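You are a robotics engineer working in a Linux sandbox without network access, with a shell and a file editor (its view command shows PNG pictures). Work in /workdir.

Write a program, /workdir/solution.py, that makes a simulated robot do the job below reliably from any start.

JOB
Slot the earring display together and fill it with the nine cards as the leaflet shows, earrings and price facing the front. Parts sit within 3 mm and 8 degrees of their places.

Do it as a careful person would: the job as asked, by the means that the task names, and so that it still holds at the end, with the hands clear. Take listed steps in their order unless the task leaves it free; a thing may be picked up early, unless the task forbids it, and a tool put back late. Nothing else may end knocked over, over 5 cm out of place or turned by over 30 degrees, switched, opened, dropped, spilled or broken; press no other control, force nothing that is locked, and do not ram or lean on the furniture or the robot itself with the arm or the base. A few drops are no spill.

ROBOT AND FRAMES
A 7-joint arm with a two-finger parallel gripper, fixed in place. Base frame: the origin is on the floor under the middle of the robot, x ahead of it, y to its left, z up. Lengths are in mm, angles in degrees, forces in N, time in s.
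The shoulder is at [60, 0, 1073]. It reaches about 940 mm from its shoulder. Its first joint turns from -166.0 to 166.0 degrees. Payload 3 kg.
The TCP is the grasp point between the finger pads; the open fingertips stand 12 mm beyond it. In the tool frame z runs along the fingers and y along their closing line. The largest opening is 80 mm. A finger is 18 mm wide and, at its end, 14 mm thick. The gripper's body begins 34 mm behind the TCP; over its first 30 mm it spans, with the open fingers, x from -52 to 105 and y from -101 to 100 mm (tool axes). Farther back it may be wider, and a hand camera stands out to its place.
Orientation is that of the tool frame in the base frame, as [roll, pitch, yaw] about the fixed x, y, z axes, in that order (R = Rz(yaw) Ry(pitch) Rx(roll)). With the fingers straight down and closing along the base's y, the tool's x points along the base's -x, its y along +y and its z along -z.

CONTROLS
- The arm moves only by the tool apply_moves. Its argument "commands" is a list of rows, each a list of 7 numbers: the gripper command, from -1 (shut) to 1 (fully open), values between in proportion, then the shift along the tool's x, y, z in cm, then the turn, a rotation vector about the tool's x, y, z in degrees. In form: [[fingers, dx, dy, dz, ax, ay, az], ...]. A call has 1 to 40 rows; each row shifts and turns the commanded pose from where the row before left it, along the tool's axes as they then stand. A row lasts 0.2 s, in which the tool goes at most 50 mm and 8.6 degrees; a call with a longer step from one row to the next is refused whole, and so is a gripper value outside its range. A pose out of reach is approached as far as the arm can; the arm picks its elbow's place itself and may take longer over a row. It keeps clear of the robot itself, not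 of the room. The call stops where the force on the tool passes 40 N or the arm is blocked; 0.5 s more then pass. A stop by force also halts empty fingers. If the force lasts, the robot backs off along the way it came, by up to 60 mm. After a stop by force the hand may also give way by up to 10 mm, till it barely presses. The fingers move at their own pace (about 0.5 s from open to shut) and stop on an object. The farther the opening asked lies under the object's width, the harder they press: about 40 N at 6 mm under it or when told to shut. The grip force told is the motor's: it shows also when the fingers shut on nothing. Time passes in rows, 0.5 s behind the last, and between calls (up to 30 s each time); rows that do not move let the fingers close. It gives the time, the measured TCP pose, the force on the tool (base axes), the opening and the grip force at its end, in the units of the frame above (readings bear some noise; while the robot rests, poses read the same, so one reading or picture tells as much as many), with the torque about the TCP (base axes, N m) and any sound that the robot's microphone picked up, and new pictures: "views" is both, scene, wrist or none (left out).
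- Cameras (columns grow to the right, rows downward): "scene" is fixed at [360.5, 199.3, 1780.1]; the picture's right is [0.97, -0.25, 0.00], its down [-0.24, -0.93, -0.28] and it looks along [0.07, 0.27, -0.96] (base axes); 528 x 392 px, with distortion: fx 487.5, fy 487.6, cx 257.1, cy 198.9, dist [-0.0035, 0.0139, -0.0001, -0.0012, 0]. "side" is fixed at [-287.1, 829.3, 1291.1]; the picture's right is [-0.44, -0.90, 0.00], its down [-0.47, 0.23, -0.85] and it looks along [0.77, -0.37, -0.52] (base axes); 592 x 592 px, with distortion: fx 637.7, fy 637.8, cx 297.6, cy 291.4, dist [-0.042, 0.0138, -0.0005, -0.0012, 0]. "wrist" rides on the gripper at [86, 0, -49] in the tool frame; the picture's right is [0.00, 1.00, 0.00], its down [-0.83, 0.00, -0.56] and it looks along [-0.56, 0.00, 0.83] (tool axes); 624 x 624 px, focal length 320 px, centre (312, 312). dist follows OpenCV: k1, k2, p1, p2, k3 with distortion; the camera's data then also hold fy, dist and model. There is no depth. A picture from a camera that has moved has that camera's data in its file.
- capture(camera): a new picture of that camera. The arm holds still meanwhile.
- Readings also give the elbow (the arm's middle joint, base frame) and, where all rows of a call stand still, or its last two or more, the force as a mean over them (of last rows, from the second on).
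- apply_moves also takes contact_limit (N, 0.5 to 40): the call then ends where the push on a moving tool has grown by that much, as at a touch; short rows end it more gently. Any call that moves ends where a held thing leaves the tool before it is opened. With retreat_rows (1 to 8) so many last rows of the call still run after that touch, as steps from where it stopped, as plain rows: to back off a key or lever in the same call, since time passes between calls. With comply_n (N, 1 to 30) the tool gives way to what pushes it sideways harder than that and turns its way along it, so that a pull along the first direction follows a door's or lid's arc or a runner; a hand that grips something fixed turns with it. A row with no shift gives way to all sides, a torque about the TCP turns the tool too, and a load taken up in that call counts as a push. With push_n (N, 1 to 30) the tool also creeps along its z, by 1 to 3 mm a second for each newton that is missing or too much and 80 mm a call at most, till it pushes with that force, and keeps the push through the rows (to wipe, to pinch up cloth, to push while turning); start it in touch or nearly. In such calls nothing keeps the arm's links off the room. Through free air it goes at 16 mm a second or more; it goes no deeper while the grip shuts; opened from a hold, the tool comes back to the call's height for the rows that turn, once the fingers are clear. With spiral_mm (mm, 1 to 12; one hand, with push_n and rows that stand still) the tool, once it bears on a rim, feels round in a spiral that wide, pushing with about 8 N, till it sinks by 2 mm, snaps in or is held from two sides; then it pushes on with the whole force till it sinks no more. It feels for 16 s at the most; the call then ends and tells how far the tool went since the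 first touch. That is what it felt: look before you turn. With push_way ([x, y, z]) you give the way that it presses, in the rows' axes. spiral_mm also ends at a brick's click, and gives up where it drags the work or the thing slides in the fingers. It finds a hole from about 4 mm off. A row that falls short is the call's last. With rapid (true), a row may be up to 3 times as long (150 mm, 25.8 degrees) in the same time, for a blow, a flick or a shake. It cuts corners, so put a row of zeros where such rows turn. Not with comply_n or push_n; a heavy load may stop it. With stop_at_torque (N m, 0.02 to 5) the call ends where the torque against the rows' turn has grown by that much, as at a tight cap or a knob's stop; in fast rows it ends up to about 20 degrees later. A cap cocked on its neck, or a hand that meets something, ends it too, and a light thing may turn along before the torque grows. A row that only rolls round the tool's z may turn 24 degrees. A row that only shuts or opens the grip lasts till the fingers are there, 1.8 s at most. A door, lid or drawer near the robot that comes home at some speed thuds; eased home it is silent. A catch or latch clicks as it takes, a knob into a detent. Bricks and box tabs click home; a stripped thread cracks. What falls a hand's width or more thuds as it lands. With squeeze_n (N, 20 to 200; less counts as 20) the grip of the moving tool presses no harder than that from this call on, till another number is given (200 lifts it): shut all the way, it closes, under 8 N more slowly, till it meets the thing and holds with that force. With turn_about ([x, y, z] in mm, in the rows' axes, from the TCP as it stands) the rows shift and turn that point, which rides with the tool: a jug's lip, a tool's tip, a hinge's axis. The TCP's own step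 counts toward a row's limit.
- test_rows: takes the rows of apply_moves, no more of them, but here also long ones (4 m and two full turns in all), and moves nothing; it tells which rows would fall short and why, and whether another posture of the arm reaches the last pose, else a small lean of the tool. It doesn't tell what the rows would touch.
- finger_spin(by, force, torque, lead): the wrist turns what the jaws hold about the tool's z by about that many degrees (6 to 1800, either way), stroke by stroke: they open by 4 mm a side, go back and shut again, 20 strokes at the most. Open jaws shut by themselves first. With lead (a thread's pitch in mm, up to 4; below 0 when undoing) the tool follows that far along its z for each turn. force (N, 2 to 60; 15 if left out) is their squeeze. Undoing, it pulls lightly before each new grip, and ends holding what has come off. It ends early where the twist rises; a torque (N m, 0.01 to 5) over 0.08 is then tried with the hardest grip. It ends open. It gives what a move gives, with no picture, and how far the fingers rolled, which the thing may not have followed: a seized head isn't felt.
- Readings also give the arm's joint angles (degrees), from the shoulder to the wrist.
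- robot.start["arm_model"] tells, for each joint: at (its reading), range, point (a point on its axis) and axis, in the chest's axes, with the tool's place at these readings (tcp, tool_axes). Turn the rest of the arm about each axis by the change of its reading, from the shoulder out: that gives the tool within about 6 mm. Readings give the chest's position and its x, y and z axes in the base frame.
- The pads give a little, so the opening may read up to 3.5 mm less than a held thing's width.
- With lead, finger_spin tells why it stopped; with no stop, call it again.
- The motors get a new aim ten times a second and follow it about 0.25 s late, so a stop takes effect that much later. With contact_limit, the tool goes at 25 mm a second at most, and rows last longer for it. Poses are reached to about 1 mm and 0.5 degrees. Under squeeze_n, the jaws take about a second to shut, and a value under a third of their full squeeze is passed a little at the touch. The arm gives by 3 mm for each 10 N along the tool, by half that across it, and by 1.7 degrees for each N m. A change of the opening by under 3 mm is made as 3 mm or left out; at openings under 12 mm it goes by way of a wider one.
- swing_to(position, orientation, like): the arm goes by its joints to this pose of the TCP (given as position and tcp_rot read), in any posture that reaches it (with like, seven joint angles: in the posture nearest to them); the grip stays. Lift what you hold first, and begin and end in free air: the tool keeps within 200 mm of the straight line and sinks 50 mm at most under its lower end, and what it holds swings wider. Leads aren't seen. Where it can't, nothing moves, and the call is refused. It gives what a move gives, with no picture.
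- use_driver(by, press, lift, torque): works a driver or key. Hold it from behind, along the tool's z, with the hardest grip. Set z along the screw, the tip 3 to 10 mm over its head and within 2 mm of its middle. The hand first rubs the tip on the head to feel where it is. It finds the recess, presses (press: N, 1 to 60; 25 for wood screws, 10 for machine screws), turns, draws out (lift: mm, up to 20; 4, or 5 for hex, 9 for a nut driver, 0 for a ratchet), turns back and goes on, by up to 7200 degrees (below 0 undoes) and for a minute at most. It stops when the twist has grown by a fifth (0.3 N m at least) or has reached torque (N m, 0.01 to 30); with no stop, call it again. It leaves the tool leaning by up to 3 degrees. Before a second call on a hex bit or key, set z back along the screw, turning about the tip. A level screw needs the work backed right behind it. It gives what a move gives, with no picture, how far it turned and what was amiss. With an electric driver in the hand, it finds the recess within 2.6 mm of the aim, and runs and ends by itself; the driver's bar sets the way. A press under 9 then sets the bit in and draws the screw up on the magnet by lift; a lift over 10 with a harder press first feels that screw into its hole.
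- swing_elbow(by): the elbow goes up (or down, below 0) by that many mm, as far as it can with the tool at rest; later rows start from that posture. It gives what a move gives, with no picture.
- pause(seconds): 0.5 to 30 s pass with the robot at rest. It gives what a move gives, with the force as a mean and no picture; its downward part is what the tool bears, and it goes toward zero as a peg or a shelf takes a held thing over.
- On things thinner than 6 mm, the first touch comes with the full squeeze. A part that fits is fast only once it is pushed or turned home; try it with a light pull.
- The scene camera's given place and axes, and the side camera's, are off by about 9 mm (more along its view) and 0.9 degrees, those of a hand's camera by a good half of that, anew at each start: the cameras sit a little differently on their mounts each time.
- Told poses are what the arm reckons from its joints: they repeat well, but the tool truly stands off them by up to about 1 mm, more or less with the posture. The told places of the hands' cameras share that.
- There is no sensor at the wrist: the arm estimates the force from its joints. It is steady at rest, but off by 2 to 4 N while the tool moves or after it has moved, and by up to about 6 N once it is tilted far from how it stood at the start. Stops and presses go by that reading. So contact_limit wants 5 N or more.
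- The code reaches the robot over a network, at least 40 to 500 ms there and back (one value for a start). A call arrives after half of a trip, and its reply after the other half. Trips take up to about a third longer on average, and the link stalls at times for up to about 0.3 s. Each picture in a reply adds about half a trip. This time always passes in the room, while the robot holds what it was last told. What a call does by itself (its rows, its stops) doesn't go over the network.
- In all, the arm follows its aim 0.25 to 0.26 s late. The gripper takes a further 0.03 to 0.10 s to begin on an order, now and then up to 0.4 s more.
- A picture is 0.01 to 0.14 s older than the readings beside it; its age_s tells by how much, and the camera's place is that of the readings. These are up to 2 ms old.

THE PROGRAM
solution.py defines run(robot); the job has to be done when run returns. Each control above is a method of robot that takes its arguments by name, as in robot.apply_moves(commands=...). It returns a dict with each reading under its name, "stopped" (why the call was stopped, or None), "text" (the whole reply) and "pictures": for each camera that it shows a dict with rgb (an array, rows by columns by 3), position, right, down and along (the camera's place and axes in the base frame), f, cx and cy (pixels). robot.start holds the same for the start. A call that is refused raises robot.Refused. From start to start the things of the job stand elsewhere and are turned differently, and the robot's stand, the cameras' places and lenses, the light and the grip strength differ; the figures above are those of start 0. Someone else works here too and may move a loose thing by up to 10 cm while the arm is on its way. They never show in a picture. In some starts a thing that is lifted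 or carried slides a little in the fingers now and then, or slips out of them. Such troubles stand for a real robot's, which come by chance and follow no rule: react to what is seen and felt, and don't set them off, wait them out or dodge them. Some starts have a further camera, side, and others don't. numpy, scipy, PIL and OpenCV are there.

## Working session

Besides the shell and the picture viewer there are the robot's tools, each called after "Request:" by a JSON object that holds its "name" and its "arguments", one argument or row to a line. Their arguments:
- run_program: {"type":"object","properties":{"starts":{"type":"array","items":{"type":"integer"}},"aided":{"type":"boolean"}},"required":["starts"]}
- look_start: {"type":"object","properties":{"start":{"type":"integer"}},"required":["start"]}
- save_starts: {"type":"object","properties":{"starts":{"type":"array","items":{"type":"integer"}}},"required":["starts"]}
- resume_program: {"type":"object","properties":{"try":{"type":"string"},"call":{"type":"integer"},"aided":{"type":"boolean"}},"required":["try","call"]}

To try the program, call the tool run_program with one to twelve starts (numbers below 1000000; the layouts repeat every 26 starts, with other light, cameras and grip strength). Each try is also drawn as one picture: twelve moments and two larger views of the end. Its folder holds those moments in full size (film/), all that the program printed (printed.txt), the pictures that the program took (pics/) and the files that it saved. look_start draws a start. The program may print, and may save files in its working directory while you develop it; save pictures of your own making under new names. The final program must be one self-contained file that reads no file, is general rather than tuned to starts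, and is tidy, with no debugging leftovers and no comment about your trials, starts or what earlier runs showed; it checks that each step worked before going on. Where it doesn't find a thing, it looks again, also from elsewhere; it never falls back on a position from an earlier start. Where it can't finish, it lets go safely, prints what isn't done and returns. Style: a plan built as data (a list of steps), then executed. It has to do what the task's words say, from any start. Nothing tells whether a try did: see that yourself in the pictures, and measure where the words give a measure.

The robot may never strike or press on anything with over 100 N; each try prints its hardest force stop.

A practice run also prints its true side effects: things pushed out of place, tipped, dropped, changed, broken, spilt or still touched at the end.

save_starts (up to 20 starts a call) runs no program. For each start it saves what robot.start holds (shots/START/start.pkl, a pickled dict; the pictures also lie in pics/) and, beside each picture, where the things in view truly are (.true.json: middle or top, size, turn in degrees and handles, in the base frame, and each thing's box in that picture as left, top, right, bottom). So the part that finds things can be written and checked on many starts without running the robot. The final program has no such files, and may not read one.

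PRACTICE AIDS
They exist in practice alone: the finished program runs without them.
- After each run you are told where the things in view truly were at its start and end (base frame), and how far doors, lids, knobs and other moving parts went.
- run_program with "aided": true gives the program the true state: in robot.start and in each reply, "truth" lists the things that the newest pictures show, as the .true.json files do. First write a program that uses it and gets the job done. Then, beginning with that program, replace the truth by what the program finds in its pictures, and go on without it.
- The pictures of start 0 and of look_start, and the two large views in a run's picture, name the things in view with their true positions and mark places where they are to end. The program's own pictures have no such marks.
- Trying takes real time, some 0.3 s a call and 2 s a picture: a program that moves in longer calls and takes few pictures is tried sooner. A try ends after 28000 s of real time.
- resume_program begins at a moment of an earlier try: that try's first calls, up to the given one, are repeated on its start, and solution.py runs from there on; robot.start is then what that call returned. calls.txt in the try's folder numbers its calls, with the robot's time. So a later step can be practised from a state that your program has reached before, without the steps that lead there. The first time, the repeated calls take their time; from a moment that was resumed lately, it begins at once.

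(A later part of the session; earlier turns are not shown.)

```bash
cd /workdir && cat src/c_arm.py && cat dev/hooks.py
```

```text
# ---------------------------------------------------------------- moving

WRIST_MIDDLE, WRIST_RANGE = -45.0, 160.0
CAMERA = (86, 0, -49)
SHOULDER, ARM_LENGTH, HAND_LENGTH, WRIST_OFFSET = np.array([60, 0, 1073]), 716.0, 207.0, 88.0


class Mishap(Exception):
    """Something went wrong that a new look and a new try may mend."""


class Lost(Mishap):
    """A part was looked for everywhere."""


def hand(x, y, z, yaw=0.0, pitch=0.0):
    """A pose of the tool, fingers down. At yaw 0 they close along x and the camera looks to +y.

    A positive pitch raises the camera's side of the hand.
    """
    return shift(x, y, z) @ spin(z=yaw + 90) @ spin(y=180) @ spin(y=pitch)


def spare_reach(tool):
    """How much farther the arm could stretch with the tool at this pose."""
    x, y, z = apply(inv(tool), SHOULDER)
    return ARM_LENGTH - np.hypot(z + HAND_LENGTH, np.hypot(x, y) - WRIST_OFFSET)


def lean(tool):
    return between(tool[:3, 2], (0, 0, -1))


def backed_off(tool, by):
    """The tool, drawn that far upward along the faces of its pads."""
    up = tool[2, :3] * (1, 0, 1)
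    return tool @ shift(*by * up / norm(up))


class Arm:
    """The arm and its camera; held is the part in the fingers, at its pose in the tool frame."""

    def __init__(self, robot):
        self.robot, self.mount = robot, np.eye(4)
        self.opening = min(robot.start["finger_gap"], 80.0)
        self.held, self.held_gap = None, 0.0
        self.read(robot.start)

    def read(self, reply):
        rotation = Rotation.from_euler("xyz", reply["tcp_rot"], degrees=True).as_matrix()
        self.T = pose(rotation, reply["position"])
        self.gap, self.joints = reply["finger_gap"], reply["joint angles"]
        self.stopped = reply["stopped"]
        if self.held and self.gap < self.held_gap / 4:
            name, self.held = self.held.shape.name, None
            raise Mishap(f"the {name} slipped out of the fingers")

    def wrist_at(self, tool):
        """How far from its middle the last joint would about be with the tool at this pose."""
        return wrap(self.joints[6] - WRIST_MIDDLE + heading(tool[:3, 3]) - heading(self.T[:3, 3])
                    - heading(tool[:3, 1]) + heading(self.T[:3, 1]))

    def path(self, goals, step=40.0, eased=True, start=None):
        """The poses, a row apart, on straight ways through the goals; the wrist never winds up."""
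        path = [self.T if start is None else start]
        for goal in goals:
            start = path[-1]
            yaw = self.wrist_at(start) - self.wrist_at(goal) \
                + wrap(heading(goal[:3, 3]) - heading(start[:3, 3]))
            tilt = rotvec(inv(start) @ spin(z=-yaw) @ goal)
            way = goal[:3, 3] - start[:3, 3]
            size = max(norm(way) / step, (abs(yaw) + norm(tilt)) / 8.0)
            count = max(1, int(np.ceil(size * (1.3 if eased else 1))))
            for t in np.arange(1, count + 1) / count:
                t -= 0.3 * eased * np.sin(2 * np.pi * t) / (2 * np.pi)
                rotation = (spin(z=yaw * t) @ start @ spin(*tilt * t))[:3, :3]
                path.append(pose(rotation, start[:3, 3] + way * t))
        return path

    def follow(self, path, **options):
        steps = [inv(a) @ b for a, b in zip(path, path[1:])]
        rows = [[self.opening / 40 - 1, *map(float, s[:3, 3] / 10), *map(float, rotvec(s))]
                for s in steps]
        for first in range(0, len(rows), 40):
            self.read(self.robot.apply_moves(commands=rows[first:first + 40], **options))
            if self.stopped:
                return False
        miss = inv(path[-1]) @ self.T
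        return norm(miss[:3, 3]) < 6 and norm(rotvec(miss)) < 3

    def move(self, *goals, step=40.0):
        """Goes through the poses in free air; tells whether it got to the last."""
        return self.follow(self.path(goals, step))

    def feel(self, goal, limit=7.0, step=5.0):
        """Goes slowly to the pose; tells whether it got there without a touch."""
        return self.follow(self.path([goal], step, eased=False), contact_limit=limit)

    def settle(self, goal, tip, within=0.3, tries=5):
        """Nudges the tool until its point tip is over that point's place in the goal."""
        for _ in range(tries):
            miss = apply(goal, tip) - apply(self.T, tip)
            tilt = rotvec(goal @ inv(self.T))
            if norm(miss[:2]) < within and abs(miss[2]) < 1 and np.abs(tilt).max() < 0.45:
                return
            tilt = np.where(np.abs(tilt) > 0.25, tilt, 0)
            self.move(shift(*0.75 * miss) @ about(apply(self.T, tip), spin(*0.75 * tilt)) @ self.T)

    def raise_elbow(self):
        """Over many moves the elbow drifts aside, which would cost the arm its reach."""
        if abs(self.joints[2]) > 30:
            self.read(self.robot.swing_elbow(by=300))

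    def grip(self, opening):
        self.opening, self.held = opening, None
        self.follow([self.T, self.T])
        self.held_gap = self.gap

    def shot(self):
        picture = self.robot.capture(camera="wrist")["pictures"]["wrist"]
        return Shot(picture, self.T, self.gap, self.mount)


# ======== development hooks
import pickle as _pk, time as _time
_n=[0]; _log=open('log.txt','a'); _job=[None]; _t0=_time.time()
def _fmt(a):
    if isinstance(a,(np.ndarray,tuple,list)) and len(a) and not isinstance(a[0],str): return '('+' '.join('%.1f'%v for v in np.ravel(a))+')'
    if isinstance(a,(float,np.floating)): return '%.2f'%a
    return str(a)
def note(*a):
    print('[s%d c%d]'%(_n[0],_calls[0]),*map(_fmt,a),file=_log,flush=True)
_calls=[0]
_shot=Arm.shot
def _save_shot(self):
    _r=self.robot.capture(camera='wrist'); s=Shot(_r['pictures']['wrist'],self.T,self.gap,self.mount); _n[0]+=1; _calls[0]+=1; s.n=_n[0]; j=_job[0]
    state=dict(tray=j.tray,loose=[(t.shape.name,t.T,t.racked) for t in j.loose],placed={k:(t.shape.name,t.T) for k,t in j.placed.items()},held=self.held and (self.held.shape.name,self.held.T),emptied=[(t.shape.name,t.T) for t in j.emptied])
    _pk.dump(dict(pic=dict(rgb=s.rgb,f=s.f,cx=312.,cy=312.,position=s.told[:3,3],right=s.told[:3,0],down=s.told[:3,1],along=s.told[:3,2]),tool=s.tool,gap=self.gap,mount=self.mount,state=state,truth=_r.get('truth')),open(f's{_n[0]:03d}.pkl','wb'))
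    return s
Arm.shot=_save_shot
_read=Arm.read
def _log_read(self,reply):
    _calls[0]+=1; self.reply=reply
    t=reply.get('text','')
    if (reply['stopped'] and 'as much as was asked' not in t) or 'sound' in t or 'hear' in t: note('   reply:',reply['stopped'],[x for x in t.split(' | ') if 'sound' in x or 'hear' in x],'gap',reply['finger_gap'],'F',np.array(reply['wrist_force']))
    open('replies.txt','a').write('c%d %s\n'%(_calls[0],t.replace('\n',' | ')))
    _read(self,reply)
Arm.read=_log_read
_init=Job.__init__
def _keep(self,robot):
    _job[0]=self; _init(self,robot)
Job.__init__=_keep
```

```bash
cd /workdir && cat src/b_vision.py
```

```text
# ---------------------------------------------------------------- seeing

def told_camera(picture):
    u, _, vt = np.linalg.svd(np.array([picture[k] for k in ("right", "down", "along")]).T)
    return pose(u @ vt, picture["position"])


def first_hit(eye, rays, solids, margin=0.0):
    """After how many of its lengths each ray meets one of the solids, grown by margin."""
    first = np.full(len(rays), np.inf)
    for T, boxes in solids:
        start, ray = apply(inv(T), eye), rays @ T[:3, :3]
        ray = np.where(np.abs(ray) < 1e-9, 1e-9, ray)[:, None]
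        a, b = (boxes[:, 0] - margin - start) / ray, (boxes[:, 1] + margin - start) / ray
        near, far = np.minimum(a, b).max(2), np.maximum(a, b).min(2)
        first = np.minimum(first, np.where((near < far) & (far > 0), near, np.inf).min(1))
    return first


def facing(sight, n1, n2):
    """Which edge points show, by their faces, and which of them lie on the outline."""
    sight = sight / norm(sight, axis=-1, keepdims=True)
    a, b = (sight * n1).sum(-1), (sight * n2).sum(-1)
    outline, bend = (a > 0) != (b > 0), (n1 * n2).sum(-1)
    return outline | (np.minimum(a, b) > 0.08) & ((bend < 0.4) | (bend > 0.9999)), outline


def edge_maps(soft):
    """For eight directions: how clear an edge runs that way near each pixel (0 to 1).

    Steps of colour count by how far they stand out of the picture's grain and shading. The
    matrix that scales them so is given too.
    """
    image = np.log(cv2.GaussianBlur(soft, (0, 0), 0.65) + 25)
    gx, gy = (cv2.Sobel(image, cv2.CV_32F, *d) / 4 for d in ((1, 0), (0, 1)))
    grain = np.concatenate([g[::3, ::3].reshape(-1, 3) for g in (gx, gy)])
    for _ in range(6):
        scale = np.linalg.cholesky(inv(grain.T @ grain / len(grain) + 4e-6 * np.eye(3)))
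        grain = grain[norm(grain @ scale, axis=1) < 3.5]
    gx, gy = gx @ scale, gy @ scale
    xx, yy, xy = (gx * gx).sum(2), (gy * gy).sum(2), (gx * gy).sum(2)
    strength, way = np.sqrt(np.hypot(xx - yy, 2 * xy)), np.arctan2(2 * xy, xx - yy) / 2
    here, across = np.indices(way.shape)[::-1], np.array([np.cos(way), np.sin(way)])
    ridge = np.all([strength >= cv2.remap(strength, *np.float32(here + k * across),
                                          cv2.INTER_LINEAR) for k in (-1, 1)], 0)
    clear = ridge * np.clip((strength - 2.2) / 4, 0, 1)
    maps = [np.float32(clear * np.clip(-np.cos(2 * way - k * np.pi / 4) * 2.5 - 1.3, 0, 1))
            for k in range(8)]
    return np.array([cv2.GaussianBlur(cv2.dilate(m, np.ones((3, 3))), (0, 0), 0.8)
                     for m in maps]), scale


class Shot:
    """A picture of the hand camera; mount corrects the camera's told place."""

    def __init__(self, picture, tool, gap, mount):
        self.rgb, self.f = picture["rgb"], picture["f"]
        self.centre = np.array([picture["cx"], picture["cy"]]) - 0.5
        self.size = np.array(self.rgb.shape[1::-1])
        self.told, self.tool, self.mount = told_camera(picture), tool, mount
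        self.fingers = (tool, finger_boxes(gap))
        self.soft = cv2.GaussianBlur(self.rgb.astype(np.float32), (0, 0), 0.7)
        self.edges, self.scale = edge_maps(self.soft)
        self.cache = {}

    @property
    def camera(self):
        return self.told @ self.mount

    def project(self, points, camera=None):
        camera = self.camera if camera is None else camera
        q = (points - camera[:3, 3]) @ camera[:3, :3]
        return q[..., :2] / np.maximum(q[..., 2:], 1.0) * self.f + self.centre

    def inside(self, pixels, border=4):
        return ((pixels > border) & (pixels < self.size - 1 - border)).all(-1)

    def lookup(self, image, pixels, *layer):
        x, y = np.moveaxis(np.clip(np.rint(pixels), 0, self.size - 1).astype(int), -1, 0)
        return image[(*layer, y, x)]

    def mask(self, colour):
        if colour not in self.cache:
            self.cache[colour] = colour_mask(self.rgb, colour)
        return self.cache[colour]

    def open_to_view(self, thing, points, others):
        eye = self.camera[:3, 3]
        rack = [thing.rack] if thing.racked else []
        seen = self.inside(self.project(points))
        seen &= first_hit(eye, points - eye, [self.fingers] + others + rack, 1.2) > 1
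        return seen & (thing.shape.convex or first_hit(eye, points - eye, [thing.solid], -0.75) > 1)

    def pixels(self, poses, local):
        """Where the points show, for each of many poses."""
        view = np.float32(inv(self.camera) @ poses)
        q = view[:, :3] @ np.float32(np.c_[local, np.ones(len(local))].T)
        return (q[:, :2] / np.maximum(q[:, 2:], 1.0)).transpose(0, 2, 1) * self.f + self.centre

    def colour_share(self, colour, spots, poses):
        """For poses that lie close together: how many of the spots in view have the colour."""
        sight = (inv(typical(poses)) @ self.camera)[0, :3, 3] - spots[:, 0]
        shown = (sight * spots[:, 1]).sum(1) > 0.1 * norm(sight, axis=1)
        pixels = self.pixels(poses, spots[shown, 0])
        inside = self.inside(pixels)
        return (self.lookup(self.mask(colour), pixels) & inside).sum(1) / \
            np.maximum(inside.sum(1), 2.5)

    def edge_share(self, samples, poses, close=True):
        """For each pose, how much of the edges in view the picture shows.

        Of poses that lie close together, one tells for all which edges those are.
        """
        usual = typical(poses) if close else poses
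        shown, outline = facing((inv(usual) @ self.camera)[:, None, :3, 3] - samples[0], *samples[2:])
        local, along = samples[:2, shown.any(0)]
        weight = (shown * (0.4 + 0.6 * outline))[:, shown.any(0)]
        way = self.pixels(usual, local + 0.5 * along) - self.pixels(usual, local)
        layer = np.rint(np.arctan2(way[..., 1], way[..., 0]) / (np.pi / 8)).astype(int) % 8
        pixels = self.pixels(poses, local)
        return (self.lookup(self.edges, pixels, layer) * self.inside(pixels) * weight).sum(1) / \
            np.maximum(weight.sum(1), 1)

    def depth_map(self, solids):
        pixels = grid(*(np.arange(1, n, 3) for n in self.size))
        rays = np.c_[(pixels - self.centre) / self.f, np.ones(len(pixels))] @ self.camera[:3, :3].T
        depth = first_hit(self.camera[:3, 3], rays, solids, 0.5).reshape((self.size + 1) // 3).T
        return cv2.resize(np.float32(depth), tuple(self.size), interpolation=cv2.INTER_NEAREST)

    def votes(self, colour, points, alike, unlike):
        """0 to 1: how much speaks for a thing of this colour at each point.

        The colour counts for less in front of known solids that are alike.
        """
        alike, unlike = self.depth_map(alike), self.depth_map([self.fingers] + unlike)
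        votes = 0.15 + np.where(alike < unlike, 0.65, 0.85) \
            * cv2.GaussianBlur(np.float32(self.mask(colour)), (0, 0), 1)
        pixels, depth = self.project(points), apply(inv(self.camera), points)[:, 2]
        seen = self.inside(pixels) & (depth < self.lookup(np.minimum(alike, unlike), pixels) + 3)
        return np.where(seen, self.lookup(votes, pixels), 0.62)

    def match(self, thing, others, reach):
        """Looks across the thing's edges for the picture's own, up to reach pixels away.

        Gives the edge points in the thing's frame, the pixels found, the directions across,
        which were found, and which lie on the outline.
        """
        shape = thing.shape
        local, along, n1, n2 = shape.samples(np.clip(shape.radius / 25, 1.5, 3.0))
        R = thing.T[:3, :3].T
        points = apply(thing.T, local)
        shown, outline = facing(self.camera[:3, 3] - points, n1 @ R, n2 @ R)
        shown[shown] = self.open_to_view(thing, points[shown], others)
        local, points, along = local[shown], points[shown], along[shown] @ R
        if not len(local):
            return local, np.zeros((0, 2)), np.zeros((0, 2)), shown[shown], shown[shown]
        pixels = self.project(points)
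        way = self.project(points + 0.1 * along) - pixels
        way /= norm(way, axis=1, keepdims=True) + 1e-9
        across = way[:, ::-1] * (-1, 1)
        t = span(reach + 1, 0.5)
        line = pixels[:, None] + t[:, None] * across[:, None]
        profile = sum(cv2.remap(self.soft, (line + k * way[:, None]).astype(np.float32), None,
                                cv2.INTER_LINEAR, borderMode=cv2.BORDER_REPLICATE)
                      for k in (-1, 0, 1)) / 3
        profile = profile / (profile.mean(1, keepdims=True) + 25) @ self.scale
        slope, t = norm(profile[:, 2:] - profile[:, :-2], axis=2), t[2:-2]
        a, b, c = slope[:, :-2], slope[:, 1:-1], slope[:, 2:]
        peaks = np.where((b >= a) & (b >= c), np.log1p(b) * np.exp(-(t / reach) ** 2 * 0.7), 0)
        i, k = np.arange(len(b)), peaks.argmax(1)
        a, b, c = a[i, k], b[i, k], c[i, k]
        found = (peaks[i, k] > 0) & (b > 1.5)
        offset = t[k] + 0.25 * (a - c) / np.minimum(a - 2 * b + c, -1e-6)
        return local, pixels + np.where(found, offset, 0)[:, None] * across, across, found, \
            outline[shown]


def solve(residuals, start, sigmas, softness):
    """Robust least squares for parameters that lie within about sigmas of zero."""
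    x, sigmas = np.array(start, float), np.asarray(sigmas, float)
    for _ in range(4):
        r = residuals(x)
        J = np.array([(residuals(x + 0.01 * e) - r) / 0.01 for e in np.eye(len(x))]).T
        w = 1 / (1 + (r / softness) ** 2) / (4 * softness ** 2)
        x -= np.linalg.solve(J.T @ (J * w[:, None]) + np.diag(sigmas ** -2),
                             J.T @ (w * r) + x / sigmas ** 2)
    return x


def fit(thing, shots, others, sigmas, pivot, reaches=(5, 4, 2.5, 2), firsts=None, mount_sigmas=()):
    """The thing, moved so that its edges meet those in the shots, and rated.

    It shifts along and turns about the pivot's axes, each by about sigmas. firsts holds, for
    each shot, where to look for the edges at first. With mount_sigmas the correction of the
    camera's mount is fitted too and left in the shots.
    """
    rest, mount = inv(pivot) @ thing.T, shots[0].mount
    x = np.zeros(6 + len(mount_sigmas))
    result = replace(thing)
    for reach in reaches:
        matches = [shot.match(guess, others, reach)
                   for shot, guess in zip(shots, firsts or [result] * len(shots))]

        def residuals(x):
            T = pivot @ twist(x) @ rest
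            fix = mount @ twist(x[6:]) if len(x) > 6 else mount
            return np.concatenate([
                ((shot.project(apply(T, local), shot.told @ fix) - pixels) * across).sum(1)[found]
                for shot, (local, pixels, across, found, _) in zip(shots, matches)])

        for softness in (30, 5, 1) if firsts else (max(0.45, reach / 4),):
            x = solve(residuals, x, [*sigmas, *mount_sigmas], softness)
        result.T, firsts = pivot @ twist(x) @ rest, None
        for shot in shots if len(x) > 6 else ():
            shot.mount = mount @ twist(x[6:])
    result.quality, result.surprise = rate(result, shots, others), norm(x[:6] / sigmas)
    return result


def locate(thing, shots, others, sigmas, pivot=None, tries=1500):
    """The thing where the shots show it best, within about sigmas of where it was thought to be."""
    shape, pivot = thing.shape, thing.T if pivot is None else pivot
    samples = shape.samples(max(3.0, shape.radius / 12))
    views = [(shot, samples[:, shot.open_to_view(thing, apply(thing.T, samples[0]), others)])
             for shot in shots]
    random, kept = np.random.default_rng(0), np.zeros((1, 6))
    for size in (1.3, 0.5, 0.2):
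        moves = kept[random.integers(len(kept), size=tries)] + random.normal(0, size, (tries, 6))
        moves = np.concatenate([kept, moves])
        poses = pivot @ twists(moves * sigmas) @ inv(pivot) @ thing.T
        score = np.mean([shot.edge_share(shown, poses)
                         * (0.5 + 0.5 * shot.colour_share(shape.colour, shape.spots, poses))
                         for shot, shown in views], 0) - 0.01 * norm(moves, axis=1)
        best = np.argsort(-score)
        kept = moves[best[:40]]
    guesses = [thing.T, *islice(distinct(poses[best], shape, 1.0), 8)]
    return max((fit(thing, shots, others, sigmas, pivot, (3, 2.5, 2, 2),
                    firsts=[replace(thing, T=T)] * len(shots)) for T in guesses),
               key=lambda t: t.quality - 0.015 * t.surprise)


def rate(thing, shots, others):
    """0 to 1: how much of its outline and of its colour the shots show where it should be."""
    hits, colours = [], []
    for shot in shots:
        local, pixels, across, found, outline = shot.match(thing, others, 2.5)
        near = np.abs(((shot.project(apply(thing.T, local)) - pixels) * across).sum(1)) < 1.2
        layer = np.rint(np.arctan2(across[:, 0], -across[:, 1]) / (np.pi / 8)).astype(int) % 8
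        strong = np.clip(shot.lookup(shot.edges, pixels, layer) * 3, 0, 1)
        hits += list((found * near * strong)[outline])
        points = apply(thing.T, thing.shape.spots[:, 0])
        sight = shot.camera[:3, 3] - points
        shown = (sight * (thing.shape.spots[:, 1] @ thing.T[:3, :3].T)).sum(1) > \
            0.15 * norm(sight, axis=1)
        shown &= shot.open_to_view(thing, points, others)
        colours += list(shot.lookup(shot.mask(thing.shape.colour), shot.project(points))[shown])
    if len(hits) < 12:
        return 0.0
    return float(np.mean(hits) * min(1, (sum(colours) + 0.5) / (0.8 * len(colours) + 0.5)))


def marked(thing, shots, others):
    """Above 0 if the shots show the thing's marks, below 0 if they show a blank in their place."""
    points, normal = thing.shape.marks
    points, evidence = apply(thing.T, points), 0.0
    for shot in shots:
        shown = shot.open_to_view(thing, points, others)
        if between(shot.camera[:3, 3] - points.mean(0), thing.T[:3, :3] @ normal) < 72 \
                and shown.mean() > 0.5:
            green = np.log(shot.lookup(shot.soft, shot.project(points[shown]))[:, 1] + 10)
            evidence += min(np.ptp(np.percentile(green, (10, 90))) - 0.15, 0.15)
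    return evidence


def right_way_round(thing, shots, others, expected):
    """The flip of the thing that its marks bear out, or else the one nearest to the expected."""
    def merit(flipped):
        return marked(flipped, shots, others) + 0.015 * np.trace(expected[:3, :3].T @ flipped.T[:3, :3])

    flips = [replace(thing, T=thing.T @ flip) for flip in thing.shape.flips]
    return max(flips, key=merit) if thing.shape.marks else thing


def hunt(shape, shots, alike, unlike, region, cell=2.0):
    """Likely poses, best first, of a part that may lie any way about the region's origin.

    The shots vote on where in space its colour is. Many guesses then climb toward filling that
    room, and at last toward the pictures' edges too.
    """
    random = np.random.default_rng(0)
    axes = span(140, cell), span(140, cell), np.arange(-14, 180, cell)
    cells, corner = apply(region, grid(*axes)), region @ shift(*(a[0] for a in axes))
    sharp = np.prod([shot.votes(shape.colour, cells, alike, unlike) for shot in shots], 0)
    sharp = np.pad(sharp.reshape([len(a) for a in axes])[1:-1, 1:-1, 1:-1], 1)
    soft = gaussian_filter(sharp, 1.5)
    samples = random.permutation(shape.samples(3.0), axis=1)[:, :80]
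    edge, _, n1, n2 = samples
    inner, outer = edge - 1.5 * n1 - min(1.5, shape.width / 2) * n2, edge + 3.5 * n1 + 1.5 * n2

    def filled(votes, poses, local):
        q = np.float32(inv(corner) @ poses)[:, :3] @ np.float32(np.c_[local, np.ones(len(local))].T)
        i = np.clip(np.rint(q / cell).astype(int), 0, np.array(votes.shape)[:, None] - 1)
        return votes[i[:, 0], i[:, 1], i[:, 2]].mean(1)

    seeds = random.choice(cells[np.argsort(-soft.ravel())[:3000]], 60000)
    turns = Rotation.from_quat(random.normal(size=(len(seeds), 4)))
    poses = twists(np.c_[seeds - turns.apply(random.choice(inner, len(seeds))),
                         turns.as_rotvec(degrees=True)])
    poses = poses[np.argsort(-filled(soft, poses, inner))[:600]]
    levers = norm(np.cross(np.eye(3)[:, None], shape.corners - shape.middle), axis=2).max(1)
    for size in np.geomspace(8, 0.5, 50):
        moves = random.standard_t(2, (len(poses), 16, 6)) * (random.random((len(poses), 16, 6)) < 0.5)
        moves = (moves * size * np.r_[1, 1, 1, np.degrees(1 / levers)]).reshape(-1, 6)
        moves = about(shape.middle, twists(moves)).reshape(-1, 16, 4, 4)
        moves[:, :len(shape.flips)] = shape.flips
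        tries, votes = (poses[:, None] @ moves).reshape(-1, 4, 4), soft if size > 2.3 else sharp
        score = filled(votes, tries, inner) - 0.7 * filled(votes, tries, outer)
        if votes is sharp:
            score += 0.5 * np.mean([shot.edge_share(samples, tries, False) for shot in shots], 0)
        best = score.reshape(-1, 16).argmax(1) + 16 * np.arange(len(poses))
        poses = tries[best[np.argsort(-score[best])[:int(0.95 * len(poses))]]]
    return poses


def rank(shape, shots, turns, places, racked=False):
    """The likely ones of all poses that a turn and a place make, best first."""
    samples = shape.samples(max(6.0, shape.radius / 8))
    if racked:
        samples = samples[:, samples[0, :, 2] > shape.holder[1, 2] + 1]
    _, tiles = np.unique(places[:, :2] // 50, axis=0, return_inverse=True)
    best = []
    for tile in (places[tiles.ravel() == i] for i in np.unique(tiles)):
        views = [s for s in shots if s.inside(s.project(tile.mean(0)), -30)]
        for turn in turns if 2 * len(views) > len(shots) else ():
            poses = np.repeat(turn[None], len(tile), 0)
            poses[:, :3, 3] += tile
            colour = np.array([s.colour_share(shape.colour, shape.spots, poses) for s in views])
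            likely = colour.mean(0) > 0.55
            if likely.any():
                poses = poses[likely]
                score = np.mean([s.edge_share(samples, poses) * (0.5 + 0.5 * share[likely])
                                 for s, share in zip(views, colour)], 0)
                best += [(score[i], poses[i].copy()) for i in np.argsort(-score)[:10]]
    return [T for _, T in sorted(best, key=lambda b: -b[0])[:5000]]


def distinct(ranked, shape, apart):
    """Those poses of a ranking that lie farther than apart from all better ones."""
    marks = np.full((1, 2, 3), np.inf)
    for T in ranked:
        mark = apply(T, [shape.middle, shape.middle + (0, 0, 20)])
        if norm(mark - marks, axis=2).max(1).min() > apart:
            marks = np.concatenate([marks, mark[None]])
            yield T


MAT_X, MAT_Y, RIM = 392, (-130, 112), 8
TABLE_DROP, TABLE_EDGE = 9, -155


def off_mat(x, y):
    """How far points of the tray's frame lie outside its mat."""
    return np.maximum(np.abs(x) - MAT_X, np.maximum(MAT_Y[0] - y, y - MAT_Y[1]))


def tray_in(picture):
    """Roughly the tray's frame and how well it fits, from a fixed camera's picture.

    The tray shows as a blue mat with the pale base in its middle and its front to the robot.
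    """
    step, camera = 6.0, told_camera(picture)
    masks = [colour_mask(picture["rgb"], c).astype(np.float32) for c in ("mat", "wood")]
    xs = span(1100, step)
    offsets = grid(span(450, step), span(450, step))
    side = len(span(450, step))

    def seen_from_above(z):
        q = apply(inv(camera), grid(xs, xs, [z]))
        flat = q[:, :2] / np.maximum(q[:, 2:], 1)
        r2 = np.minimum((flat ** 2).sum(1, keepdims=True), 1)
        k = picture.get("dist", (0, 0))
        pixels = flat * (1 + k[0] * r2 + k[1] * r2 ** 2) * picture["f"] \
            + (picture["cx"], picture["cy"])
        pixels = pixels.reshape(len(xs), len(xs), 2).astype(np.float32)
        return [cv2.remap(m, pixels, None, cv2.INTER_LINEAR) for m in masks]

    def best_at(z, yaws):
        mat, wood = seen_from_above(z)
        results = []
        for yaw in yaws:
            u, v = (offsets @ spin(z=yaw)[:2, :2]).T.reshape(2, side, side)
            out = off_mat(u, v) + 5
            base = (np.abs(u) < 125) & (np.abs(v) < 85)
            on_mat = 1.0 * (out < 0) - 2.5 * base - 2.0 * ((out > 0) & (out < 40))
            on_wood = 1.0 * base - 1.0 * ((np.abs(u) < 150) & (out < 0) & ~base)
            score = fftconvolve(mat, on_mat[::-1, ::-1], "same") \
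                + fftconvolve(wood, on_wood[::-1, ::-1], "same")
            i, j = np.unravel_index(score.argmax(), score.shape)
            T = shift(xs[i], xs[j], z) @ spin(z=yaw)
            if T[:2, 1] @ T[:2, 3] > 0:
                results.append((score[i, j] / (out < 0).sum(), yaw, T))
        return max(results, key=lambda r: r[0], default=(0, 0, np.eye(4)))

    _, yaw, _ = max((best_at(z, range(0, 360, 6)) for z in (650, 800)), key=lambda r: r[0])
    score, _, T = max((best_at(z, yaw + span(4.5, 1.5)) for z in range(550, 951, 20)),
                      key=lambda r: r[0])
    return T, score


def base_in(shot, near, reach, height, turn):
    """The base as one shot shows it, within that reach, height and turn of the pose near."""
    turns = [spin(z=heading(near[:3, 0]) + a) for a in span(turn, 1.5)]
    places = apply(near, grid(span(reach, 3), span(reach, 3), span(height, height / 8)))
    fits = [fit(Thing(BASE, T), [shot], [], (10, 10, 10, 1.5, 1.5, 3), T, (8, 6, 4, 2))
            for T in islice(distinct(rank(BASE, [shot], turns, places), BASE, 4), 3)]
    return max(fits, key=lambda t: t.quality, default=Thing(BASE, near))
```

```bash
cd /workdir && sed -n 1,370p src/d_job.py
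```

```text
# ---------------------------------------------------------------- the plan

@dataclass
class Step:
    """A part goes into its support, to the seat in the support's frame, sliding in by depth."""
    name: str
    shape: Shape
    support: str
    seat: np.ndarray
    depth: float


# Sides and rails are set toward the back of their play, as the cards lean forward in theirs.
ROWS = {"front": ("pink", "teal", "black"), "middle": ("teal", "black", "pink"),
        "top": ("black", "pink", "teal")}
PLAN = [
    Step("left side", SIDE, "base", shift(-90, 15.4, 4) @ spin(z=90), 10),
    Step("right side", SIDE, "base", shift(90, 15.4, 4) @ spin(z=90), 10),
    Step("front rail", RAIL, "base", shift(0, -26.4, 25), 11),
    Step("middle rail", RAIL, "base", shift(0, 13.6, 55), 11),
    Step("top rail", RAIL, "base", shift(0, 53.6, 85), 11),
    Step("left cone", CONE, "base", shift(-102, -66, 14), 10),
    Step("right cone", CONE, "base", shift(102, -66, 14), 10),
    Step("plaque", PLAQUE, "base", shift(0, -68, 4), 10),
] + [Step(f"{colour} card of the {row} row", card, f"{row} rail",
          shift(70 * (colours.index(colour) - 1), 0.1, 10), 10)
     for row, colours in ROWS.items() for colour, card in CARDS.items()]

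BASE_VIEWS = [hand(0, -15, 120), hand(0, 20, 105, 0, 20), hand(20, 0, 140, 90),
              hand(10, 0, 105, 90, 25), hand(0, 10, 150, 170)]
SURVEY = [((SIDE, RAIL), [hand(-290, -20, 230), hand(-340, -40, 200, -30)]),
          ((*CARDS.values(), PLAQUE, CONE), [hand(250, -30, 220), hand(330, -20, 190)])]
AREAS = [(450, -50), (450, 60), (270, -30), (-270, -30), (0, -60), (-450, -20)]
REVIEW, PARKED = hand(0, -50, 190, 0, 15), hand(0, -120, 260, 0, -15)

# The tray and the table, the other goods that may lie on it, and the board with the leaflet.
GROUND = np.array([box(MAT_X + RIM, (MAT_Y[0] - RIM, MAT_Y[1] + RIM), (-50, 0)),
                   box(900, (TABLE_EDGE, 600), (-50, -TABLE_DROP))])
GOODS = np.array([box((430 * s, 900 * s), (TABLE_EDGE, 600), (-50, 30)) for s in (-1, 1)])
LEAFLET_POSE, LEAFLET = shift(0, 144, 0) @ spin(x=-30), box(218, (0, 20), (-12, 420))[None]

# How well a fit has to be rated, and how far a part may be from where it is thought to be.
SURE, LIKELY, POSSIBLE = 0.82, 0.7, 0.48
IN_RACK, ON_FLAT = (1.5, 1.5, 0.4, 2.5, 0.1, 0.5), (3, 3, 0.5, 0.4, 0.4, 3)
IN_SEAT, AS_SUPPORT = (1, 1, 1.5, 2, 0.5, 0.5), (2, 2, 0.7, 0.15, 0.15, 0.4)
FIRM_IN_HAND, SUNK_IN_HAND = (0.3, 0.6, 0.3, 2, 0.3, 0.25), (0.4, 0.6, 11, 2, 0.5, 0.25)

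ATTEMPTS = 7

# A part first enters its seat by ENTRY. Where it doesn't, it is tried a little to each side.
ENTRY = 6.0
ACROSS, ALONG = (0, -1.2, 1.2, -2.4, 2.4, -3.6, 3.6), (0, 1.3, -1.3, 2.6, -2.6, 4, -4)
AROUND = sorted(product(ALONG, ACROSS), key=norm)[:21]


@dataclass
class Spot:
    """Where a part may be put: its seat in a support's frame, and how deep it slides in there."""
    support: Thing
    seat: np.ndarray
    depth: float = 0.0
    cost: float = 0.0

    @property
    def T(self):
        return self.support.T @ self.seat


def resting(shape, turn):
    """The pose of a part, so turned, that rests with its middle over the origin."""
    T = shift(*-apply(turn, shape.middle)) @ turn
    return shift(z=-apply(T, shape.corners)[:, 2].min()) @ T


def stances(shape, fallen):
    """The ways in which a part may stand in the tray's frame, or lie if it may have fallen."""
    if shape is RAIL:
        return [spin(z=a) for a in span(90, 2)]
    if shape is SIDE:
        return [spin(z=0), spin(z=180)]
    if shape is CONE:
        return [np.eye(4)] + [resting(CONE, spin(z=a) @ spin(y=tilt)) for a in range(0, 360, 12)
                              for tilt in (90, 104.4) if fallen]
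    return [spin(x=a) for a in ((0,) if shape is PLAQUE else (0, 3, 5.5, -5.5))]


@lru_cache(maxsize=None)
def grasps(shape, firm):
    """The ways to hold a part, as (cost, pose of the tool in the part's frame).

    A cone may also be taken by its tip, which does for carrying but is not firm.
    """
    pads = [(5 * i, hand(x, 0, z, 90, pitch)) for i, (x, z) in enumerate(shape.holds)
            for pitch in span(135 if shape is CONE else 55, 5)]
    if shape is CONE and not firm:
        pads += [(10 + abs(roll) / 4, hand(0, 0, 47, 90, pitch) @ spin(x=roll))
                 for pitch in span(30, 5) for roll in (0, -8, 8)]
    turns = [(0, a) for a in range(0, 360, 8)] if shape is CONE else [(0, 0), (3, 180)]
    tools = [(cost + more, shift(T[0, 3]) @ spin(z=a) @ shift(-T[0, 3]) @ T @ shift(z=-6))
             for cost, T in pads for more, a in turns]
    return [(cost, T) for cost, T in tools
            if clearance(T, HAND_BOXES, [(np.eye(4), shape.boxes)]) > 1.5]


def squared(T, shape):
    """A part's pose in the tool frame, once the pads have centred it and turned it flat."""
    if shape is CONE:
        turn = np.cross(T[:3, 2], T[:3, 2] * (1, 0, 1))
    else:
        turn = np.cross(T[:3, 1], (0, np.sign(T[1, 1]), 0))
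    T = spin(*np.degrees(turn)) @ T
    return shift(y=-T[1, 3]) @ T


def misfit(part, T):
    """How far a part is from the pose T: the shift of its foot, and its turn."""
    off = inv(T) @ part.T
    if part.shape is CONE:
        return norm(off[:3, 3]), between(off[:3, 2], (0, 0, 1))
    return norm(off[:3, 3]), min(norm(rotvec(off @ spin(z=a))) for a in part.shape.turns)


class Insertion:
    """Feels the held part into a spot: first across the slot, then along it.

    A board is tilted so that the corner at one end (-1 or 1) of its foot goes in ahead, well
    inside the slot. That corner slides to the slot's end, and the board swings in about it.
    Other parts (end 0) go in level. Places are those of the corner, in the spot's frame.
    """

    def __init__(self, arm, spot, end):
        self.arm, self.held, self.spot, self.end = arm, arm.held, spot, end
        self.foot = end * self.held.shape.foot
        self.tilt = end and np.degrees(np.arcsin((ENTRY + 2.5) / (2 * self.foot)))
        self.inside, self.entered = self.foot - 5 * end, spot.depth - ENTRY

    def tool(self, x, y, z, tilted=True):
        return self.spot.T @ shift(x, y, z) @ spin(y=self.tilt * tilted) @ shift(-self.foot) \
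            @ inv(self.held.T)

    def place(self, x=None):
        return apply(inv(self.spot.T) @ self.arm.T @ self.held.T,
                     (self.foot if x is None else x, 0, 0))

    def descend(self, offset, z):
        arm, x, y = self.arm, self.inside + offset[0], offset[1]
        over = self.tool(x, y, self.spot.depth + 4)
        arm.move(self.tool(x, y, self.place()[2]))
        if arm.feel(over):
            arm.settle(over, apply(self.held.T, (self.foot, 0, 0)))
            arm.feel(self.tool(x, y, z), 10.0, step=2.0)
        note("in", offset, self.place() - (self.inside, 0, 0))

    def withdraw(self):
        self.arm.move(shift(z=10 + max(0, self.spot.depth - self.place()[2])) @ self.arm.T, step=10)

    def sound(self):
        """A touch on the rim tells how low the part hangs in the fingers."""
        shape = self.held.shape
        self.descend((0, 5.5 + shape.width / 2 * bool(shape.foot)), self.spot.depth - 15)
        sunk = max(self.place()[2] - self.spot.depth + 0.5, -1.5)
        self.held.T = inv(self.arm.T) @ shift(z=-sunk) @ self.arm.T @ self.held.T
        self.withdraw()

    def swing_in(self, along, y):
        arm = self.arm
        if self.end or along:
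            arm.feel(self.tool(self.foot + self.end + along, y, self.entered), step=2.0)
        x = self.place()[0]
        if not self.end or arm.feel(self.tool(x, y, self.entered, False), 12.0, step=2.0):
            arm.feel(self.tool(x - self.end / 2, y, -5, False), 12.0, step=2.0)
        note("home", along, x - self.foot, self.place(0))
        if self.place(0)[2] < 3:
            return True
        arm.feel(self.tool(x, y, self.entered + 1))
        return False

    def attempt(self, offset):
        self.descend(offset, self.entered)
        x, y, z = self.place()
        if z < self.entered + 2.5 and any(self.swing_in(offset[0] + (self.end or 1) * along, y)
                                        for along in ALONG):
            return True
        self.withdraw()
        return False

    def run(self):
        """Tells whether the part is home."""
        if self.attempt((0, 0)):
            return True
        self.sound()
        return any(map(self.attempt, AROUND if self.held.shape is CONE else product([0], ACROSS)))


# ---------------------------------------------------------------- the job

class Job:
    def __init__(self, robot):
        self.robot, self.arm = robot, Arm(robot)
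        self.base = Thing(BASE, np.eye(4))
        self.loose, self.placed, self.emptied = [], {"base": self.base}, []
        self.origin, self.lost_at = None, []
        self.phantoms, self.shunned = [], []

    # What stands where

    @property
    def tray(self):
        return self.base.T

    def parts(self, but=None):
        return [t.solid for t in (*self.loose, *self.placed.values()) if t is not but]

    def racks(self):
        return [t.rack for t in self.loose + self.emptied if t.racked]

    def obstacles(self, but=None):
        return self.parts(but) + self.racks() + [(self.tray @ LEAFLET_POSE, LEAFLET)]

    def solids(self, but=None):
        return self.obstacles(but) + [(self.tray, GROUND)]

    def hiders(self, but=None):
        held = self.arm.held
        return self.parts(but) + ([(self.arm.T @ held.T, held.shape.boxes)] if held else [])

    def missing(self, shape):
        return sum(step.shape is shape and step.name not in self.placed for step in PLAN) \
            - sum(t.shape is shape for t in self.loose)

    def seat(self, step):
        return Spot(self.placed[step.support], step.seat, step.depth)

    def ground(self, around, reach, step):
        """Places on the tray, the base and the table, about a point of the tray's frame."""
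        x, y = (grid(span(reach[0], step), span(reach[1], step)) + around[:2]).T
        z = np.where(off_mat(x, y) < RIM + 6, 0, -TABLE_DROP) + 14 * (abs(x) < 125) * (abs(y) < 85)
        return apply(self.tray, np.c_[x, y, z][y > TABLE_EDGE])

    # Finding things

    def find_tray(self):
        """Roughly the tray's frame; the arm goes aside if it may be hiding it."""
        arm = self.arm
        home = shift(*arm.T[:2, 3] * (360 / norm(arm.T[:2, 3]) - 1), 30) @ arm.T
        yield tray_in(self.robot.start["pictures"]["scene"])
        for aside in (45, -45, 80):
            arm.move(spin(z=aside) @ home)
            yield tray_in(self.robot.capture(camera="scene")["pictures"]["scene"])

    def find_base(self):
        """Finds the display's base, and with it how the hand camera really sits on its mount."""
        arm = self.arm
        for tray in (tray for tray, score in self.find_tray() if score > 0.35):
            arm.move(tray @ hand(0, -20, 270))
            shots = [arm.shot()]
            firsts = [base_in(shots[0], tray, 45, 56, 4.5)]
            note("first", firsts[0].quality)
            if firsts[0].quality < POSSIBLE:
                continue
            tray = levelled(firsts[0].T)
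            for view in BASE_VIEWS:
                arm.move(tray @ view)
                shots.append(arm.shot())
                firsts.append(base_in(shots[-1], tray, 24, 24, 1.5))
            base = fit(Thing(BASE, tray), shots, [], (10, 10, 10, 1, 1, 3), tray, (2.5, 3, 2, 2),
                       firsts, mount_sigmas=(5, 5, 5, 0.6, 0.6, 0.6))
            note("base", base.T[:3, 3], rotvec(base.T), base.quality, shots[0].mount[:3, 3])
            if base.quality > LIKELY:
                arm.mount, self.base.T = shots[0].mount, levelled(base.T)
                return
            arm.move(tray @ hand(0, -20, 270))
        raise Mishap("the display's base can't be found")

    def track(self, shot):
        """The tray slides when it is pushed, so all on it is moved to where the base shows."""
        seen = locate(self.base, [shot], self.hiders(self.base), AS_SUPPORT)
        note("track", (inv(self.tray) @ seen.T)[:3, 3], rotvec(inv(self.tray) @ seen.T), seen.quality)
        if seen.quality > LIKELY:
            slide = shift(z=self.tray[2, 3] - seen.T[2, 3]) @ levelled(seen.T) @ inv(self.tray)
            for thing in (*self.loose, *self.placed.values(), *self.emptied):
                thing.T = slide @ thing.T

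    def measure(self, part, shots, sigmas=None, tries=1500):
        sigmas = (IN_RACK if part.racked else ON_FLAT) if sigmas is None else sigmas
        return locate(part, shots, self.hiders(part), sigmas, levelled(part.T), tries)

    def sightings(self, shape, shots, places, fallen=False):
        """Time and again, the best fit of a part of this kind where none is known to be."""
        racked = shape.holder is not None
        turns = [pose(self.tray[:3, :3]) @ turn for turn in stances(shape, fallen)]
        ranked = islice(distinct(rank(shape, shots, turns, places, racked), shape, 8), 80)
        guesses, fits = [Thing(shape, T, racked) for T in ranked], {}

        def unknown(thing):
            taken = self.parts() + [t.rack for t in self.loose if t.racked]
            room = clearance(*thing.rack, taken) if racked else \
                clearance(*thing.solid, self.solids())
            return room > -3 and all(t.shape is not shape or norm(t.middle - thing.middle) > 15
                                     for t in self.loose + self.phantoms)

        while True:
            for guess in islice(filter(unknown, guesses), 5):
                fits[guess] = fits.get(guess) or self.measure(guess, shots, tries=300)
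            yield max(filter(unknown, fits.values()), key=lambda t: t.quality,
                      default=Thing(shape, self.tray))

    def survey(self):
        """Forgets where the loose parts were, and finds them from above."""
        self.loose = []
        places = self.ground((0, -10), (440, 150), 2.5)
        for shapes, views in SURVEY:
            for view in views:
                if any(map(self.missing, shapes)):
                    self.travel(self.tray @ view)
                    shot = self.arm.shot()
                for shape in filter(self.missing, shapes):
                    for part in islice(self.sightings(shape, [shot], places), self.missing(shape)):
                        if part.quality < (LIKELY if part.racked else SURE):
                            break
                        note("found", part.shape.name, apply(inv(self.tray), part.T[:3, 3]), part.quality)
                        self.loose.append(part)

    def outlooks(self, point, distance):
        """Poses of the hand from which to see a point, each from a new side, the front first."""
        here = shift(*point) @ pose(self.tray[:3, :3])
        options = [(abs(yaw) / 30, here @ hand(0, 0, 0, yaw, pitch) @ shift(z=-distance))
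                   for yaw in span(150, 30) for pitch in span(30, 15)]
        sights = []
        for _, tool in sorted(self.possible(options, self.arm.opening), key=lambda o: o[0]):
            sight = point - apply(tool, CAMERA)
            if all(between(sight, other) > 25 for other in sights):
                sights.append(sight)
                yield tool

    def search(self, shape):
        """Looks at one area after the other, from several sides, for a part that is missing."""
        best = Thing(shape, self.tray)
        for x, y in self.lost_at + AREAS:
            shots = []
            for view in islice(self.outlooks(apply(self.tray, (x, y, 0)), 150), 4):
                self.travel(view)
                shots.append(self.arm.shot())
            seen = next(self.sightings(shape, shots, self.ground((x, y), (120, 120), 3), True))
            note("search", (x, y), len(shots), apply(inv(self.tray), seen.middle), seen.quality)
            best = max(best, seen, key=lambda t: t.quality)
            if best.quality > LIKELY:
                break
        if best.quality < POSSIBLE:
            raise Lost(f"no {shape.name} can be found")
        self.loose.append(best)

    def examine(self, part, sigmas, views=()):
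        """The part as it shows from two sides, and from more while that leaves doubt."""
        more = self.outlooks(part.middle, 60 + part.shape.radius)
        shots, seen = [], Thing(part.shape, part.T)
        for tool in islice(chain(islice(more, 2 - len(views)), views, more), 4):
            self.travel(tool)
            shots.append(self.arm.shot())
            if len(shots) > 1:
                seen = self.measure(part, shots, np.multiply(sigmas, len(shots) - 1))
                note("look", apply(inv(self.tray), seen.T[:3, 3]), rotvec(inv(part.T) @ seen.T), seen.quality)
                if seen.quality > SURE:
                    break
        return seen

    # Getting about
```

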